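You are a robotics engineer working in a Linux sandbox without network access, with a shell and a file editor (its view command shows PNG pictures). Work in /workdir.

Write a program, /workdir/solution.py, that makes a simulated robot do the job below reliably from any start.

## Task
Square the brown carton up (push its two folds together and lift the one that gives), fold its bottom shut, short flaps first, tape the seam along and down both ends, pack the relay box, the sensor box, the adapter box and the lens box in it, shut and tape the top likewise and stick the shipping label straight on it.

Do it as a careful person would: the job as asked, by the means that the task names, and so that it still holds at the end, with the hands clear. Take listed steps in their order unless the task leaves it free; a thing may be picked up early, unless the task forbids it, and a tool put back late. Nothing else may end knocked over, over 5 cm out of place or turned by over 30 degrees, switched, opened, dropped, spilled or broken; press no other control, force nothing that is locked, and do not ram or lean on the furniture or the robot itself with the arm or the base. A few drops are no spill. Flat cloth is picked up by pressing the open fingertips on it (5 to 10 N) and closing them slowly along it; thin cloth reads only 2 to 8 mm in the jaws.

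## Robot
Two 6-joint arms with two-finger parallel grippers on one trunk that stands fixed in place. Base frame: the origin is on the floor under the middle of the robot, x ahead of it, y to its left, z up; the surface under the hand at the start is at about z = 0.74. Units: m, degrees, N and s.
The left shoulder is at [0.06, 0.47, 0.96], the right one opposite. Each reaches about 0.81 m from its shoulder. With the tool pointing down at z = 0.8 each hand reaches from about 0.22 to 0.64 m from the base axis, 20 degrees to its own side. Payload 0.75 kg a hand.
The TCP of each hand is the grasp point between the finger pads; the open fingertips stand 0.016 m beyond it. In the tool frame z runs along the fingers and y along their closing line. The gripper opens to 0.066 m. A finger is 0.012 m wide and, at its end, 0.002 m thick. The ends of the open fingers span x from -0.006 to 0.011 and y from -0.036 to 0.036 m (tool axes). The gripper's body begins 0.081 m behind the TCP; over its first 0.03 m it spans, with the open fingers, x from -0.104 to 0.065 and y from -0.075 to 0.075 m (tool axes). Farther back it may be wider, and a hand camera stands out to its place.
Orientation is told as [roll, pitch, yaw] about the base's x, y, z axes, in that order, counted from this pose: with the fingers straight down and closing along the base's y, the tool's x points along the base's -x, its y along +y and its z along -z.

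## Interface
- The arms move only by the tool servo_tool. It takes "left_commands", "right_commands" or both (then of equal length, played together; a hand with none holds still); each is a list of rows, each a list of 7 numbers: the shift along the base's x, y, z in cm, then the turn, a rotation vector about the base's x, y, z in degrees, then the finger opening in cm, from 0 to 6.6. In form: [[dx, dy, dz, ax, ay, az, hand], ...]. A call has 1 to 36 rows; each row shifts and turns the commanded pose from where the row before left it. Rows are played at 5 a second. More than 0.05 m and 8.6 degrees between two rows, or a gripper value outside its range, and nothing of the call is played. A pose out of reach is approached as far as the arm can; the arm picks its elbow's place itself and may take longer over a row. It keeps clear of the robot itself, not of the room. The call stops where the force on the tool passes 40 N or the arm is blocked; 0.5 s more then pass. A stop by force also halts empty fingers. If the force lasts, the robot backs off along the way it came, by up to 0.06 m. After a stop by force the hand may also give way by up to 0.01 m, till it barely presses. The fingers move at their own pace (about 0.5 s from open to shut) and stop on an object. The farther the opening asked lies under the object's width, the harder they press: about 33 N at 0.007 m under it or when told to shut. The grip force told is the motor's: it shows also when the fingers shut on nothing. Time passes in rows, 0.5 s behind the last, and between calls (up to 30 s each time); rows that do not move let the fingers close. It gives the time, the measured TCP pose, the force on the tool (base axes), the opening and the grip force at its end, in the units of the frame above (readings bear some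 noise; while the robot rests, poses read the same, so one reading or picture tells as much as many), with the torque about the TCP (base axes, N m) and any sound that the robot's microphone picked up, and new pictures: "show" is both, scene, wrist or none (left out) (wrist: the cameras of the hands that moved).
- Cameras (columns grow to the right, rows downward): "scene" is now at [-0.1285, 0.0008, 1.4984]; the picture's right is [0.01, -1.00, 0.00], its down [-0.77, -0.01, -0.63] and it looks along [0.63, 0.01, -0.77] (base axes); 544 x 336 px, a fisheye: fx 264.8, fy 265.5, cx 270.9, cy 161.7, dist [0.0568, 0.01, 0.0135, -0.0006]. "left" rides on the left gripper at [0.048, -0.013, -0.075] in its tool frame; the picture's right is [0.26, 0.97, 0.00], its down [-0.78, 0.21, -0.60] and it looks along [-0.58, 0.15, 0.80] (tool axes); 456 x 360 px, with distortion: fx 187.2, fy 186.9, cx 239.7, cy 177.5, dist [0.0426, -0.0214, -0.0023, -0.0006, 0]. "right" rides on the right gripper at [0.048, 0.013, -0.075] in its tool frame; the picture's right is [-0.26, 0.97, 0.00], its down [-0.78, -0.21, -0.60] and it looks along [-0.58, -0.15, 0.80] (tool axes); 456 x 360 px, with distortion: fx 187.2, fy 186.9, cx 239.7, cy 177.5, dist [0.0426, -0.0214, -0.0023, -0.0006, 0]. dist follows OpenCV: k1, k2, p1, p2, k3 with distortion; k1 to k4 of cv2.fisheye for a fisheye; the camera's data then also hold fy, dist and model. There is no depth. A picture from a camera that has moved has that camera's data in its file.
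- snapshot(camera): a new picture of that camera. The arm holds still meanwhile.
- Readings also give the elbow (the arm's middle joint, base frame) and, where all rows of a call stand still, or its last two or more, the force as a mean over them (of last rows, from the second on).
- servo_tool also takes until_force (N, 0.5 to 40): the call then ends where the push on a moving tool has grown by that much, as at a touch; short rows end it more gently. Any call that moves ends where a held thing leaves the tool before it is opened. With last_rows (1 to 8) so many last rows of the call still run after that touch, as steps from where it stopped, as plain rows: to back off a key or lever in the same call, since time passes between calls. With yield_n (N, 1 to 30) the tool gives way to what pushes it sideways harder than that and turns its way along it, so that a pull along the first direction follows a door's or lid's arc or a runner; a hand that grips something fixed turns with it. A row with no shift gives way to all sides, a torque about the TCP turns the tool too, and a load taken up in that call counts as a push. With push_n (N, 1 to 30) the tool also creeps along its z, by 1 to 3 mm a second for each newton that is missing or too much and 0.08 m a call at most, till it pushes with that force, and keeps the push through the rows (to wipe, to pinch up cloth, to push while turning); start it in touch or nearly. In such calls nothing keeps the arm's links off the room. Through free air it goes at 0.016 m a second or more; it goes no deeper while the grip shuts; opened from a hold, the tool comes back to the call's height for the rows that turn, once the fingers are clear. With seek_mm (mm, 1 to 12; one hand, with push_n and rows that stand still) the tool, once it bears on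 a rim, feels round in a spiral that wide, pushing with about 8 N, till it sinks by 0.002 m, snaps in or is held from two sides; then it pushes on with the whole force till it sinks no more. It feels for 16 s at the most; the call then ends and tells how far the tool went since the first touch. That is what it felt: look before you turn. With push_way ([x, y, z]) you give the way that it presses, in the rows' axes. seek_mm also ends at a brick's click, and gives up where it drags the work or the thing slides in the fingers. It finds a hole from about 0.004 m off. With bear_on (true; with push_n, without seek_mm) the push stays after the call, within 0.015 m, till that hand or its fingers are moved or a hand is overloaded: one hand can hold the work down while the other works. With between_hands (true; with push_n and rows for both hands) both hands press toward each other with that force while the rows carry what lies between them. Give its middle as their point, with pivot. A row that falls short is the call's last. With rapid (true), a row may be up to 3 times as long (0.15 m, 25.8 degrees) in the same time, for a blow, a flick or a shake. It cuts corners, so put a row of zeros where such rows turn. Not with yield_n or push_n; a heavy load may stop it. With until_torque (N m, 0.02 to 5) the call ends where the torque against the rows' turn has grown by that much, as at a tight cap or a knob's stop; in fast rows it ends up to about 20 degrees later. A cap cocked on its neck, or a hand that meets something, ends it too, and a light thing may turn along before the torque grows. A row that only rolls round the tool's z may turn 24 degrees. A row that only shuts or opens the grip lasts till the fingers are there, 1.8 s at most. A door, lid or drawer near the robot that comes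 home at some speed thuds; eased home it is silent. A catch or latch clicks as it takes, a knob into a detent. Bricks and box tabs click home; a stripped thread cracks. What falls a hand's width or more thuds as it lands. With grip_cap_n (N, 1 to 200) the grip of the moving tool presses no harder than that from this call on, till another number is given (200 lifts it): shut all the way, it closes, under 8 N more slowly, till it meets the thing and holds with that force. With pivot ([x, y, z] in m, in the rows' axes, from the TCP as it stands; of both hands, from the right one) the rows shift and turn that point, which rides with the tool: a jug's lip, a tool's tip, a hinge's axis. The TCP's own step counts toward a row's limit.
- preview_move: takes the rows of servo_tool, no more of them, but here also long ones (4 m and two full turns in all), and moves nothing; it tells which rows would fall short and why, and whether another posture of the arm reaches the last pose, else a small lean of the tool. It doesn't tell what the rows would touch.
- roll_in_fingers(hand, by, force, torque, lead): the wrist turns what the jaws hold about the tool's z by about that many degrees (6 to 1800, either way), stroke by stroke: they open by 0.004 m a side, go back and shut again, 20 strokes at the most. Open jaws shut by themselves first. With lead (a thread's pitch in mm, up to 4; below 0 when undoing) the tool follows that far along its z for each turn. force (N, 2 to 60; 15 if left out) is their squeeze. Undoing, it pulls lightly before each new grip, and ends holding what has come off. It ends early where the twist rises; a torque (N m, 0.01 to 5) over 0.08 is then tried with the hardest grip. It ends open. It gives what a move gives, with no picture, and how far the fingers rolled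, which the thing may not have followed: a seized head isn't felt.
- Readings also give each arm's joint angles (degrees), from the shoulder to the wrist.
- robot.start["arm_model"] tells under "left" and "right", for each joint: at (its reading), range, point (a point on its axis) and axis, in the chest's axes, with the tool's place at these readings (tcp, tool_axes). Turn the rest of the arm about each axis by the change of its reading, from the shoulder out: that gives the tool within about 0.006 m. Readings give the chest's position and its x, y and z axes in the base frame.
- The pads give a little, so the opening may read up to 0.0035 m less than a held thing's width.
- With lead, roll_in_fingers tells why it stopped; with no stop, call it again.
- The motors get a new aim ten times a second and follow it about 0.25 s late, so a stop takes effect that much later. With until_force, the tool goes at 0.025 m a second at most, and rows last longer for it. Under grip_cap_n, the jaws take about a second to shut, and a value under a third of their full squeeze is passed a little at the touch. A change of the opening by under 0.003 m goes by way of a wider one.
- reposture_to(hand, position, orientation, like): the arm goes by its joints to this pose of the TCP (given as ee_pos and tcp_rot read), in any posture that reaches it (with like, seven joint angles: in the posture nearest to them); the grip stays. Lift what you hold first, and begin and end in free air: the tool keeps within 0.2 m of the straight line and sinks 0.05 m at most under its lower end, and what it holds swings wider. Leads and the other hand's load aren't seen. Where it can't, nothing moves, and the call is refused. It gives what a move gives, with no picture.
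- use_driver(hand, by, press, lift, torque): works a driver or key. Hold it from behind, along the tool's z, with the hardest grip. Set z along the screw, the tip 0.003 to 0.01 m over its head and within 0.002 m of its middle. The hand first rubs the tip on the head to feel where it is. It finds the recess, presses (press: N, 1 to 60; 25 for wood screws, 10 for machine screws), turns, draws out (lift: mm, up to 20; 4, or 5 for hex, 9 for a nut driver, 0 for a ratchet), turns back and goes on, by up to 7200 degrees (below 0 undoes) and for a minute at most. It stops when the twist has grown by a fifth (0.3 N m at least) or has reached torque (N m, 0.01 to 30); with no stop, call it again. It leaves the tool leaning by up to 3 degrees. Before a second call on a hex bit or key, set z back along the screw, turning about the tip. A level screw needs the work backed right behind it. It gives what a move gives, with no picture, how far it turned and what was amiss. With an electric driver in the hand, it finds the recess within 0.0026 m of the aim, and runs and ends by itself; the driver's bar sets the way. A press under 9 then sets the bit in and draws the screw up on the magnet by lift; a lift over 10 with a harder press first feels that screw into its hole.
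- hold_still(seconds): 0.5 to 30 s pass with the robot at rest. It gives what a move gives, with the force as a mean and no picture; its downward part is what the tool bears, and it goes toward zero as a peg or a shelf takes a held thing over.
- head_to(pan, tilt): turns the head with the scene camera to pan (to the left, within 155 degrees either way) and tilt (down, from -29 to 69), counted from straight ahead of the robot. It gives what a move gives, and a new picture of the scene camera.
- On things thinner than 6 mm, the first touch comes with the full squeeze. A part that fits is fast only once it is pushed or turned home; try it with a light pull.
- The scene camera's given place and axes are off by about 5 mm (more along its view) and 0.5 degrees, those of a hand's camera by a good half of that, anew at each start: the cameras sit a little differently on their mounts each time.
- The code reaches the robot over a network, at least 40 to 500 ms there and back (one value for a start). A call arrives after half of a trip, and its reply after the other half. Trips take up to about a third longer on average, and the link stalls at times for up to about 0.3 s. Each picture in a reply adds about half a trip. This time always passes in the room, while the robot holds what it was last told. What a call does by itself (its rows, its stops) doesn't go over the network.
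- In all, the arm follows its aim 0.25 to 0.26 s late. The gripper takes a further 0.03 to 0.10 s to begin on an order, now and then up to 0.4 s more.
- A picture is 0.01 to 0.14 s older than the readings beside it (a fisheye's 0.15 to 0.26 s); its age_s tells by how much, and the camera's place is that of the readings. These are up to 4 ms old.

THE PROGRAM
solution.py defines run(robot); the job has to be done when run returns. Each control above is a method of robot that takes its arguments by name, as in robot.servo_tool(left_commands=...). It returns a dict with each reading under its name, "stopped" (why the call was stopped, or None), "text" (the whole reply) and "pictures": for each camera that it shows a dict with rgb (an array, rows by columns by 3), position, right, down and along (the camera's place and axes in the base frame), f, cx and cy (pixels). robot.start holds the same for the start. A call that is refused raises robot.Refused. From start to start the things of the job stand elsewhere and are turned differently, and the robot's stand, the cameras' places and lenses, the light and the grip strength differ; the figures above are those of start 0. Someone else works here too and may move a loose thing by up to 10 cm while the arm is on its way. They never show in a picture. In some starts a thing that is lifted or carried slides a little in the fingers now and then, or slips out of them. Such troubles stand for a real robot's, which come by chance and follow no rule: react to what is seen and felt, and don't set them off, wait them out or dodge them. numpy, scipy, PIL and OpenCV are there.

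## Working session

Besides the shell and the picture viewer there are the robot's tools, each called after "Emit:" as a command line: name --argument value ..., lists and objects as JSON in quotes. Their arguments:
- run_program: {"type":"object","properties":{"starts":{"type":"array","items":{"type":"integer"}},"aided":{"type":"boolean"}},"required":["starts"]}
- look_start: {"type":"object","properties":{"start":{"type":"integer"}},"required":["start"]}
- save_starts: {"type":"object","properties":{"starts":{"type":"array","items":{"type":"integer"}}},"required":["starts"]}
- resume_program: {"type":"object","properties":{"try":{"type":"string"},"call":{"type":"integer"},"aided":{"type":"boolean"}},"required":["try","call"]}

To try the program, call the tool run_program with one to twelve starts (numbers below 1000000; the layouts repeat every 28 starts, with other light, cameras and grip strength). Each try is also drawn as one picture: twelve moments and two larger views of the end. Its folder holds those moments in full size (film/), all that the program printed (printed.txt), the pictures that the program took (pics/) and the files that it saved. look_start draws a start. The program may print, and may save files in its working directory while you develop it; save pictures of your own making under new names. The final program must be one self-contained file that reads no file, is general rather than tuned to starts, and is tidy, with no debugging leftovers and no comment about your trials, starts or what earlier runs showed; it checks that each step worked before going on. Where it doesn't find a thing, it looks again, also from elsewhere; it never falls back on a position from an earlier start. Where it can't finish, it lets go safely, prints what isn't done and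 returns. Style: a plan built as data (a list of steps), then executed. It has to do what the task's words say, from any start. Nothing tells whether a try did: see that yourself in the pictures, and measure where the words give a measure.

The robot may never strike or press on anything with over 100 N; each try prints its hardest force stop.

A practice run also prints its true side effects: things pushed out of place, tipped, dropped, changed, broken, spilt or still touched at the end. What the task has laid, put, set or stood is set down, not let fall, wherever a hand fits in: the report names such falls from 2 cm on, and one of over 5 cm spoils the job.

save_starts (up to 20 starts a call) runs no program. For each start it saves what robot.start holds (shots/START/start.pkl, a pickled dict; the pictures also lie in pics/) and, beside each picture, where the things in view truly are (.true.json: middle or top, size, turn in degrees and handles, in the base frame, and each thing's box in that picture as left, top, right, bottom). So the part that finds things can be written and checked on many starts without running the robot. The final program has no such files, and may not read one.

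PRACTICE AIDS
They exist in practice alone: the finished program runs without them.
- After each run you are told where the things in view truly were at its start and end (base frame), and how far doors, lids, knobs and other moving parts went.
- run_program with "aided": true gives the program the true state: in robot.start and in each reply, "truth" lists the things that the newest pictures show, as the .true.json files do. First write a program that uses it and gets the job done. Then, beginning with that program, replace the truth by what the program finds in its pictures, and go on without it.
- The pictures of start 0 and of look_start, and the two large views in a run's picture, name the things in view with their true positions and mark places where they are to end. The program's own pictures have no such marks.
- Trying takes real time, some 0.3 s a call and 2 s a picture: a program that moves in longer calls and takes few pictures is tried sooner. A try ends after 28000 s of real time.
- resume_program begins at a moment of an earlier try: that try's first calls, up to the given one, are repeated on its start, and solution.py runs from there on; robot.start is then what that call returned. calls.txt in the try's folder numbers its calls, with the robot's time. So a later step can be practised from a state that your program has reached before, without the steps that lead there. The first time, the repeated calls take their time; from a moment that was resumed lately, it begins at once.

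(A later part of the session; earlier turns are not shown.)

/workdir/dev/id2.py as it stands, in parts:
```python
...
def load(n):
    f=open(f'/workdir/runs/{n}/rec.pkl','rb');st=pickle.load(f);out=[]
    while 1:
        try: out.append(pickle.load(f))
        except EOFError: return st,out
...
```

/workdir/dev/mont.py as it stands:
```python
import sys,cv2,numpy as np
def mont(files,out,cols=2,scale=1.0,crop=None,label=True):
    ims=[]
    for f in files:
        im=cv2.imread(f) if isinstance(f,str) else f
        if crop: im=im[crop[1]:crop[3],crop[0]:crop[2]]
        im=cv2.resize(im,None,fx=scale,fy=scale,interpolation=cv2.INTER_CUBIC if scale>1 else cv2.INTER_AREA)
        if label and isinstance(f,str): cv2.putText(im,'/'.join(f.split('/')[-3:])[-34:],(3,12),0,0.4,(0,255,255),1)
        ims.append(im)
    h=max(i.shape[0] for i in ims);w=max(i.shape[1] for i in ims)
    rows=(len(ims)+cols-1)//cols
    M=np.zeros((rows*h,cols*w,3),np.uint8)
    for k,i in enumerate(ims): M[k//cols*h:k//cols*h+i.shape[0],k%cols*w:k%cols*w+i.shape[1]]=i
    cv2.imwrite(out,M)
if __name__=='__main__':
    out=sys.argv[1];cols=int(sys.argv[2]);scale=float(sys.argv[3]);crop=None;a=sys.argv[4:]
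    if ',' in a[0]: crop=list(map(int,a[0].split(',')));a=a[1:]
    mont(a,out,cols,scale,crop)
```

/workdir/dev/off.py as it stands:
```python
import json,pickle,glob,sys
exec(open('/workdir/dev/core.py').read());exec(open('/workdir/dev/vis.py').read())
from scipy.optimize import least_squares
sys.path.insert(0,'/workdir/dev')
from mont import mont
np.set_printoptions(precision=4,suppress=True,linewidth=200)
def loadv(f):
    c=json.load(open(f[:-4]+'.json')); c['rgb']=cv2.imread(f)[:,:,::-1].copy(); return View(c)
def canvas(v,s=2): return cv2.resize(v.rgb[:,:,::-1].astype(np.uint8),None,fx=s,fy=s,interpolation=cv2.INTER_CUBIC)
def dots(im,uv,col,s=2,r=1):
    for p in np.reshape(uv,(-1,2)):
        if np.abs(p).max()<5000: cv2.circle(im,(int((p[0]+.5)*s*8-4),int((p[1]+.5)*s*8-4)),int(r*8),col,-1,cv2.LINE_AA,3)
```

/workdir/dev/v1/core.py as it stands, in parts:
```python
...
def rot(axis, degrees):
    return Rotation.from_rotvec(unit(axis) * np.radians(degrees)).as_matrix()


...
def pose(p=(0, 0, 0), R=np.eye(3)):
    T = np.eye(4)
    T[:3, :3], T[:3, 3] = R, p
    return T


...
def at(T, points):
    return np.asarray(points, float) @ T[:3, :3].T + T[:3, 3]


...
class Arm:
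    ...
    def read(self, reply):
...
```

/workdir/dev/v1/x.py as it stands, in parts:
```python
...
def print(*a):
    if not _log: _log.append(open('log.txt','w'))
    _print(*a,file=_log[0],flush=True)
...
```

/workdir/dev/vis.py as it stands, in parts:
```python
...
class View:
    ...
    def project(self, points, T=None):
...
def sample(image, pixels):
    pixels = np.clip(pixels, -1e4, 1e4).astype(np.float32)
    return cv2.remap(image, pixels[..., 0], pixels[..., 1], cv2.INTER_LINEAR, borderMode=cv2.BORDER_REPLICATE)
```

```bash
cd /workdir
sed -n '1,/^held/p' runs/040_start22/log.txt | cut -c1-175; grep -n stopped runs/037_start22/log.txt | cut -c1-200
```

```text
   T#4 
 #6 r 414,-229,764 d 4.0,-16.5,-7.1 r -1.3,0.2,-0.2 F -2,-17,-8 gap 34.9 q 26,29,110,29,37,-86 dq 1.8,-0.6,-0.4,1.5,0.0,0.6
   T#7 lw:9
 #8 l 421,105,744 d 10.7,6.3,5.1 r 0.2,-0.9,0.3 F -8,16,15 gap 35.2 q 36,40,97,47,32,-92 dq 1.2,0.4,0.5,1.4,-0.3,-0.4
 #8 r 412,-222,854 d 2.2,-3.5,-0.4 r -0.2,-0.2,-0.2 F -1,-5,-8 gap 34.9 q 28,18,106,21,49,-75 dq 0.4,0.0,-0.0,0.3,0.1,0.0
   T#9 c inside:[0.366, -0.005, 0.821] y-91 tNone lw:47
 #10 l 421,61,746 d 11.1,4.2,8.6 r -0.4,-0.8,1.0 F 3,5,13 gap 34.6 q 36,44,97,80,35,-121 dq 1.0,0.9,0.2,0.4,0.1,-0.3
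 #10 r 412,-192,889 d 2.4,-3.1,1.3 r 0.1,-0.3,-0.2 F -11,-10,1 gap 34.9 q 35,19,95,9,60,-59 dq 0.4,0.3,-0.2,0.1,0.2,0.2
   T#11 c inside:[0.367, -0.05, 0.822] y-91 tNone lw:80
 #12 r 413,-179,892 d 3.3,1.5,10.5 r 0.6,-0.8,-0.2 F -7,-8,16 gap 35.5 q 36,20,94,9,60,-58 dq 0.1,0.8,0.8,0.0,-0.6,-0.2
 #13 r 414,-177,892 d 3.7,3.2,10.7 r 0.7,-1.1,-0.1 F -5,-5,13 gap 35.5 q 36,20,94,9,60,-58 dq -0.1,0.8,0.9,0.1,-0.3,-0.3
   T#14 c inside:[0.368, -0.048, 0.818] y-91 tNone lw:84
 #15 r 414,-135,891 d 3.9,3.7,9.4 r 0.9,-0.9,-0.1 F -10,-8,7 gap 34.9 q 40,24,86,9,62,-53 dq -0.0,0.5,1.0,-0.0,-0.2,-0.1
   T#16 c inside:[0.368, -0.048, 0.818] y-91 tNone lw:101
 #17 r 413,-88,874 d 2.7,4.2,9.1 r 1.1,-1.0,-0.1 F -8,-8,5 gap 34.6 q 44,31,78,8,62,-49 dq -0.1,0.7,0.5,-0.1,0.3,-0.1
   T#18 c inside:[0.366, -0.05, 0.818] y-91 tNone lw:121
 #19 r 413,-63,852 d 2.8,1.5,7.9 r 0.5,-0.8,-0.1 F -13,-16,7 gap 35.5 q 47,37,73,7,62,-46 dq 0.0,0.7,0.3,0.3,-0.0,-0.2
   T#20 c inside:[0.365, -0.054, 0.818] y-91 tNone lw:135
   T#23 c:[0.409, -0.056, 0.742] y-91 t0 lw:92
 #26 l 399,57,813 d 3.0,2.3,-0.0 r 0.3,-0.2,0.3 F -11,21,8 gap 45.1 q 34,37,106,96,47,-136 dq 0.3,0.1,0.0,0.3,0.3,-0.1
 #26 r 393,-168,814 d 1.3,-2.2,0.2 r -0.2,0.0,-0.1 F -10,-18,7 gap 0.0 q 19,31,120,92,54,-146 dq 0.3,0.1,0.1,0.5,0.1,-0.3
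   T#27 c:[0.411, -0.056, 0.742] y-91 t0 lw:91
 #28 l 344,59,893 d 2.3,3.1,-2.6 r 0.3,-0.1,0.1 F 2,10,4 gap 45.1 q 39,34,126,137,75,-77 dq 0.6,-0.2,-0.0,0.6,-0.0,0.1
 #28 r 380,-159,893 d 1.4,-3.1,-2.4 r -0.5,0.2,-0.5 F 6,-13,3 gap 0.0 q 15,38,114,95,87,-62 dq 0.5,0.0,-0.3,0.2,0.4,-0.0
   T#29 c:[0.292, -0.06, 0.879] y-80 t90 lw:90
 #30 l 334,85,887 d -1.6,-1.0,-3.6 r 0.4,0.5,-0.3 F 6,-5,-11 gap 45.1 q 35,33,131,134,78,-79 dq -0.2,-0.4,0.1,0.1,0.3,-0.2
 #30 r 382,-186,887 d -1.6,0.4,-3.2 r -0.2,0.6,-0.0 F 9,2,-9 gap 0.0 q 11,39,114,91,89,-63 dq -0.1,-0.3,-0.3,-0.1,0.2,-0.1
   T#31 c:[0.291, -0.061, 0.866] y-80 t90 bbF:0 bw:90 fbF:0 lbF:-0 ltF:-0 lw:90 rbF:-0 rw:90
   T#32 
frame [ 0.367 -0.047  0.911] 10.0
 #37 l 352,31,889 d -0.4,-4.4,5.6 r -0.9,-0.5,0.1 F -9,11,1 gap 0.0 q 56,35,68,1,74,65 dq -0.3,0.3,0.5,-0.1,0.2,-0.3
 #37 r 380,-124,887 d -1.1,5.1,4.1 r 1.1,-0.4,0.0 F -7,-6,2 gap 0.0 q 46,25,85,3,67,34 dq -0.3,0.5,0.0,-0.5,0.6,-0.1
   T#38 c:[0.29, -0.059, 0.866] y-80 t90 bbF:0 btF:-1 bw:90 fbF:0 ftF:3 lbF:133 ltF:-0 lw:90 rbF:133
   T#40 c:[0.291, -0.059, 0.866] y-80 t90 bbF:0 btF:-1 bw:90 fbF:0 ftF:3 lbF:133 ltF:-0 lw:90 rbF:134
   T#42 c:[0.292, -0.058, 0.866] y-80 t90 bbF:0 btF:0 bw:90 fbF:0 ftF:1 lbF:79 ltF:-0 lw:90 rbF:79
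 #44 l 429,50,969 d 1.3,-1.9,1.2 r 0.1,0.1,0.0 F -5,4,3 gap 2.6 q 32,29,111,124,64,32 dq -0.1,-0.0,0.5,0.1,0.5,-0.5
   T#45 c:[0.293, -0.058, 0.866] y-80 t90 bbF:-0 btF:0 bw:90 fbF:0 ftF:1 lbF:105 ltF:-0 lw:90 rbF:104
 #46 l 388,46,947 d 8.0,2.8,8.5 r -1.4,1.2,1.2 F 5,0,16 gap 4.5 q 36,29,119,133,68,-42 dq 0.6,0.5,0.3,-0.9,-0.2,-1.6
   T#47 c:[0.294, -0.057, 0.867] y-79 t90 bbF:55 btF:2 bw:90 fbF:-1 ftF:1 lbF:108 ltF:-0 lw:90 rbF:109
 #49 l 383,46,937 d 3.2,2.5,-1.5 r -0.1,0.2,0.6 F 1,1,9 gap 2.6 q 37,29,119,133,68,-43 dq 0.4,-0.2,-0.1,-0.4,-0.2,0.2
 #49 r 361,-8,946 d 1.1,4.3,10.3 r 1.4,-0.7,-0.1 F -9,-8,4 gap 59.2 q 54,15,102,26,20,-76 dq -0.2,0.6,0.5,-0.6,0.5,0.2
   T#50 c:[0.297, -0.053, 0.866] y-78 t90 bbF:67 btF:1 bw:92 fbF:80 ftF:1 lbF:89 ltF:-0 lw:88
 #51 r 364,-9,926 d 0.2,3.4,4.8 r 0.8,-0.4,-0.1 F -10,-6,8 gap 58.6 q 46,26,83,36,53,-71 dq -0.2,0.3,0.2,-0.4,0.5,0.1
   T#52 c:[0.297, -0.053, 0.866] y-76 t90 bbF:87 btF:-0 bw:88 fbF:87 ftF:4 lbF:90 ltF:-0 lw:92
 #54 l 352,38,923 d -0.1,1.4,0.5 r -0.3,0.1,0.2 F 1,4,20 gap 65.6 q 47,15,105,45,31,-66 dq 0.2,0.3,-0.4,-0.7,0.1,0.5
   T#55 c:[0.298, -0.053, 0.866] y-76 t90 bbF:90 btF:0 bw:88 fbF:90 ftF:3 lbF:90 ltF:-0 lw:92
   T#56 red tape gun:[0.462, -0.315, 0.769] y4 t0
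 #58 r 423,-337,752 d -0.9,-0.6,-1.3 r 0.0,0.2,-0.0 F 0,1,8 gap 21.8 q 21,26,117,-3,33,-161 dq 0.1,-0.1,-0.1,-0.1,0.1,0.2
   T#59 bbF:90 fbF:90 c inside:[0.372, -0.034, 0.911] y-76 tNone lw:92
 gun c [ 41.8 -20.  -13.8] h [-51.1  -4.5 -21.7] tilt 0 yaw 3.0 [0.462, -0.314, 0.769] gap 21.8
   T#61 bbF:90 fbF:90 c inside:[0.372, -0.034, 0.911] y-76 tNone lw:92
 gun c [ 35.7 -21.8  16.3] h [-23.   -5.4 -56.7] tilt 47 yaw 3.0 [0.541, -0.306, 0.883] gap 21.8
   T#63 bbF:90 fbF:90 c inside:[0.372, -0.034, 0.911] y-76 tNone lw:92
 gun c [ 34.5 -22.1  15.9] h [-23.6  -5.4 -57.4] tilt 46 yaw 3.0 [0.542, -0.307, 0.986] gap 21.8
   T#64 
frame [ 0.372 -0.034  0.911] 14.0
held gamma 52.0 twist 1.1 [-175.5   37.3  -11.4]
4:  ! 8 ['stopped in row 11 (left hand): the force on the tool passed its limit at 40 N (the readings are from after the stop); the commanded pose is now the measured one']
```

```bash
cd /workdir; cat > dev/c1.py <<'E'
exec(open('/workdir/dev/off.py').read())
ims=[]
for i in (0,5,9,14,17,18,20,23):
  for c in('scene',):
    v=loadv(f'shots/{i}/pics/000_{c}.png');T={t['name']:t for t in json.load(open(f'shots/{i}/pics/000_{c}.true.json'))['things']}
    p=v.project(np.array([.5,.12,.76]));im=cv2.getRectSubPix(v.rgb[...,::-1].astype(np.uint8),(130,130),tuple(map(float,p)));ims.append(cv2.resize(im,None,fx=2.7,fy=2.7,interpolation=cv2.INTER_CUBIC))
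    g=np.stack(np.meshgrid(np.linspace(.28,.7,40),np.linspace(-.4,.2,40),[.74]),-1)[:,:,0];s=sample(v.rgb,v.project(g)).reshape(-1,3)
    k=(np.ptp(s,axis=1)<.25*s.max(1))&(s.max(1)>90);w=np.median(s[k],0)
    hsv=cv2.cvtColor(v.rgb/w*w.mean()/255,cv2.COLOR_RGB2HSV);o=[]
    for n in('brown carton back wall','sensor box','relay box','lens box','adapter box','shipping label'):
        if n in T:
            t=T[n];P=at(pose(t['centre'],rot(Z,t['yaw'])),(np.random.rand(20,20,3)-.5)*t['size']);s=sample(hsv,v.project(P)).reshape(-1,3);s=s[s[:,2]>.2]
            if len(s)>20: s=s[s[:,1]>=np.percentile(s[:,1],60)];o.append(n.split()[0][:4]+' %3.0f %.2f %.2f'%tuple(np.median(s,0)))
    print(i,w.round(),' | '.join(o))
mont(ims,'view/a.png',4)
E
python3 dev/c1.py
```

```text
Traceback (most recent call last):
  File "/workdir/dev/c1.py", line 12, in <module>
    t=T[n];P=at(pose(t['centre'],rot(Z,t['yaw'])),(np.random.rand(20,20,3)-.5)*t['size']);s=sample(hsv,v.project(P)).reshape(-1,3);s=s[s[:,2]>.2]
                                       ~^^^^^^^
KeyError: 'yaw'
```

View /workdir/view/a.png

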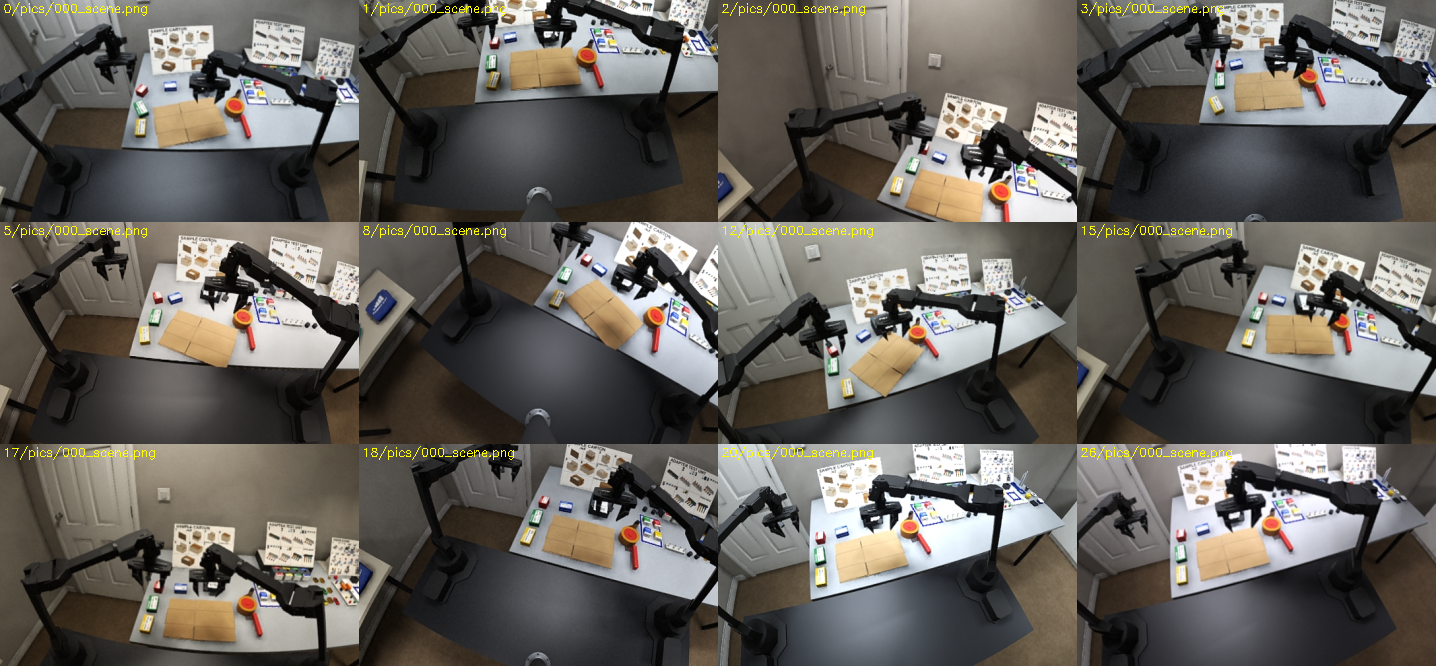

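```bash
cd /workdir; sed -i "s/rot(Z,t\['yaw'\])),(np.random.rand(20,20,3)-.5)\*t\['size'\]/rot(Z,t.get('yaw',0))),(np.random.rand(20,20,3)-.5)*t.get('size',[.08,.08,0])/" dev/c1.py; python3 dev/c1.py; python3 - <<'E'
import json
for t in json.load(open('/workdir/shots/18/pics/000_scene.true.json'))['things']:
    if 'carton' in t['name'] or 'gun' in t['name']: print({k:v for k,v in t.items() if k not in('box',)})
E
```

```text
0 [186. 194. 201.] brow  34 0.45 0.81 | sens  45 0.53 0.81 | rela 133 0.30 0.60 | lens   4 0.69 0.34 | adap 229 0.55 0.38 | ship  83 0.08 0.31
5 [215. 211. 207.] brow  36 0.44 0.81 | sens  50 0.37 0.81 | rela 128 0.26 0.63 | lens   3 0.81 0.39 | adap 229 0.61 0.42 | ship  25 0.07 0.28
9 [247. 244. 235.] brow  37 0.40 0.98 | sens  45 0.57 0.78 | rela 130 0.24 0.76 | lens   4 0.77 0.53 | adap 230 0.49 0.47 | ship  29 0.14 0.25
14 [190. 183. 174.] brow  37 0.47 0.80 | sens  45 0.60 0.58 | rela 125 0.29 0.52 | lens   4 0.80 0.29 | adap 231 0.50 0.29 | ship  30 0.12 0.24
17 [176. 174. 167.] brow  33 0.52 0.65 | sens  43 0.55 0.61 | rela 123 0.24 0.50 | lens   5 0.67 0.28 | adap 230 0.32 0.36 | ship  36 0.04 0.39
18 [159. 162. 168.] brow  35 0.48 0.70 | sens  43 0.65 0.48 | rela 131 0.30 0.52 | lens  10 0.82 0.24 | adap 230 0.72 0.24 | ship  39 0.05 0.88
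20 [231. 239. 247.] brow  35 0.36 0.99 | sens  46 0.58 0.63 | rela 137 0.31 0.59 | lens 356 0.69 0.39 | adap 227 0.64 0.43 | ship 217 0.09 0.27
23 [194. 203. 206.] brow  36 0.46 0.81 | sens  42 0.62 0.48 | rela 130 0.24 0.62 | lens   2 0.74 0.29 | adap 228 0.59 0.29 | ship  15 0.06 1.03
{'name': 'brown carton', 'centre': [0.41, 0.03, 0.742], 'size': [0.21, 0.101, 0.004], 'yaw': -90.0, 'tilt': 0, 'foot_top_z': [0.74, 0.743]}
{'name': 'brown carton inside', 'top': [0.365, 0.03, 0.818], 'size': [0.198, 0.138], 'yaw': -90.0}
{'name': 'brown carton back bottom flap', 'centre': [0.321, -0.12, 0.751], 'handles': [[0.291, -0.154, 0.751]], 'moves': 'turns', 'axis': [0.0, -1.0, 0.0], 'pivot': [0.359, -0.12, 0.751], 'now': 0.0, 'shut_open': [90.0, 0.0]}
{'name': 'brown carton back wall', 'centre': [0.41, -0.12, 0.751], 'moves': 'turns', 'axis': [-1.0, 0.0, 0.0], 'pivot': [0.41, -0.225, 0.749], 'now': 178.0, 'shut_open': [90.0, 0.0]}
{'name': 'brown carton front bottom flap', 'centre': [0.321, 0.03, 0.742], 'handles': [[0.291, 0.064, 0.742]], 'moves': 'turns', 'axis': [0.0, 1.0, 0.0], 'pivot': [0.359, 0.03, 0.742], 'now': 0.0, 'shut_open': [90.0, 0.0]}
{'name': 'brown carton back top flap', 'centre': [0.499, -0.12, 0.751], 'handles': [[0.529, -0.12, 0.751]], 'moves': 'turns', 'axis': [0.0, 1.0, 0.0], 'pivot': [0.461, -0.12, 0.751], 'now': 0.0, 'shut_open': [90.0, 0.0]}
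{'name': 'brown carton left bottom flap', 'centre': [0.325, 0.06, 0.748], 'handles': [[0.295, 0.036, 0.749]], 'moves': 'turns', 'axis': [0.0, -1.0, 0.03], 'pivot': [0.363, 0.06, 0.748], 'now': 0.0, 'shut_open': [90.0, 0.0]}
{'name': 'brown carton left wall', 'centre': [0.41, 0.06, 0.748], 'moves': 'turns', 'axis': [-1.0, 0.0, 0.0], 'pivot': [0.41, -0.015, 0.749], 'now': 2.0, 'shut_open': [90.0, 0.0]}
{'name': 'brown carton front top flap', 'centre': [0.499, 0.03, 0.742], 'handles': [[0.529, 0.03, 0.742]], 'moves': 'turns', 'axis': [0.0, -1.0, 0.0], 'pivot': [0.461, 0.03, 0.742], 'now': 0.0, 'shut_open': [90.0, 0.0]}
{'name': 'red tape gun', 'centre': [0.459, -0.313, 0.769], 'size': [0.307, 0.125, 0.058], 'yaw': 5.0, 'tilt': 0, 'foot_top_z': [0.74, 0.798], 'handles': [[0.367, -0.338, 0.769]]}
{'name': 'brown carton left top flap', 'centre': [0.495, 0.06, 0.748], 'handles': [[0.525, 0.06, 0.748]], 'moves': 'turns', 'axis': [0.0, 1.0, -0.03], 'pivot': [0.457, 0.06, 0.748], 'now': 0.0, 'shut_open': [90.0, 0.0]}
```

View /workdir/view/a.png

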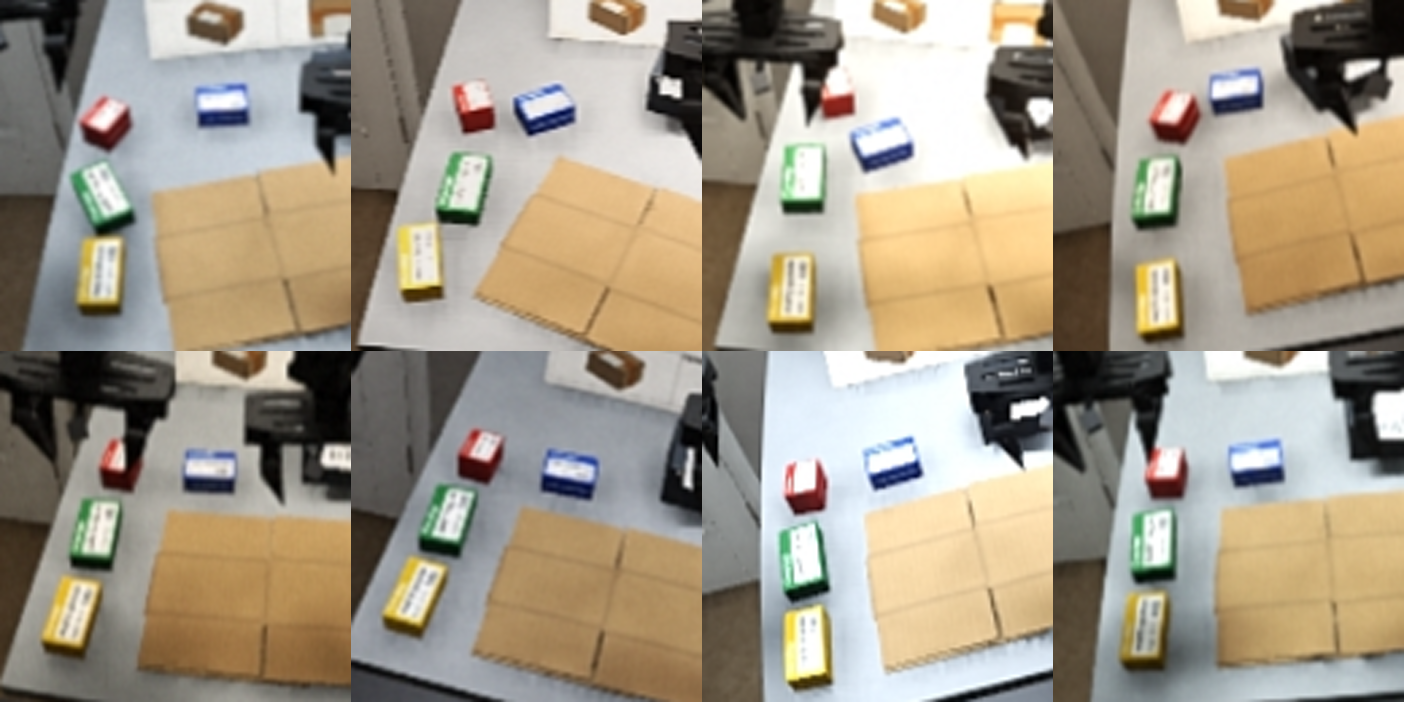

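```bash
cd /workdir; ls; ls dev src 2>/dev/null; wc -l dev/*.py
```

```text
__pycache__
dev
pics
runs
shots
solution.py
start0
view
dev:
b.sh
c1.py
cal1.pkl
cal1.py
cal2.py
cam.py
core.py
dry.py
e1.py
e2.py
e3.py
e4.py
e5.py
e6.py
e7.py
e8.py
fing.py
g1.py
g2.py
h.py
id1.py
id2.py
k1.py
k2.py
k3.py
k4.py
k5.py
l.sh
lib0.py
m.py
m2.py
mont.py
off.py
p1.py
p2.py
p3.py
p4.py
p4_old.py
p5.py
p5_old.py
p6.py
p7.py
v1
vis.py
x.py
z.py
   15 dev/c1.py
   31 dev/cal1.py
   29 dev/cal2.py
   28 dev/cam.py
  164 dev/core.py
   17 dev/dry.py
   13 dev/e1.py
   20 dev/e2.py
   24 dev/e3.py
   18 dev/e4.py
   18 dev/e5.py
   37 dev/e6.py
   37 dev/e7.py
   48 dev/e8.py
   16 dev/fing.py
   25 dev/g1.py
   17 dev/g2.py
   10 dev/h.py
   32 dev/id1.py
   29 dev/id2.py
   18 dev/k1.py
   18 dev/k2.py
   25 dev/k3.py
   15 dev/k4.py
   16 dev/k5.py
   99 dev/lib0.py
   34 dev/m.py
    5 dev/m2.py
   18 dev/mont.py
   12 dev/off.py
   35 dev/p1.py
   28 dev/p2.py
   46 dev/p3.py
   40 dev/p4.py
   70 dev/p4_old.py
   60 dev/p5.py
   65 dev/p5_old.py
   87 dev/p6.py
   30 dev/p7.py
   48 dev/vis.py
  111 dev/x.py
   11 dev/z.py
 1519 total
```

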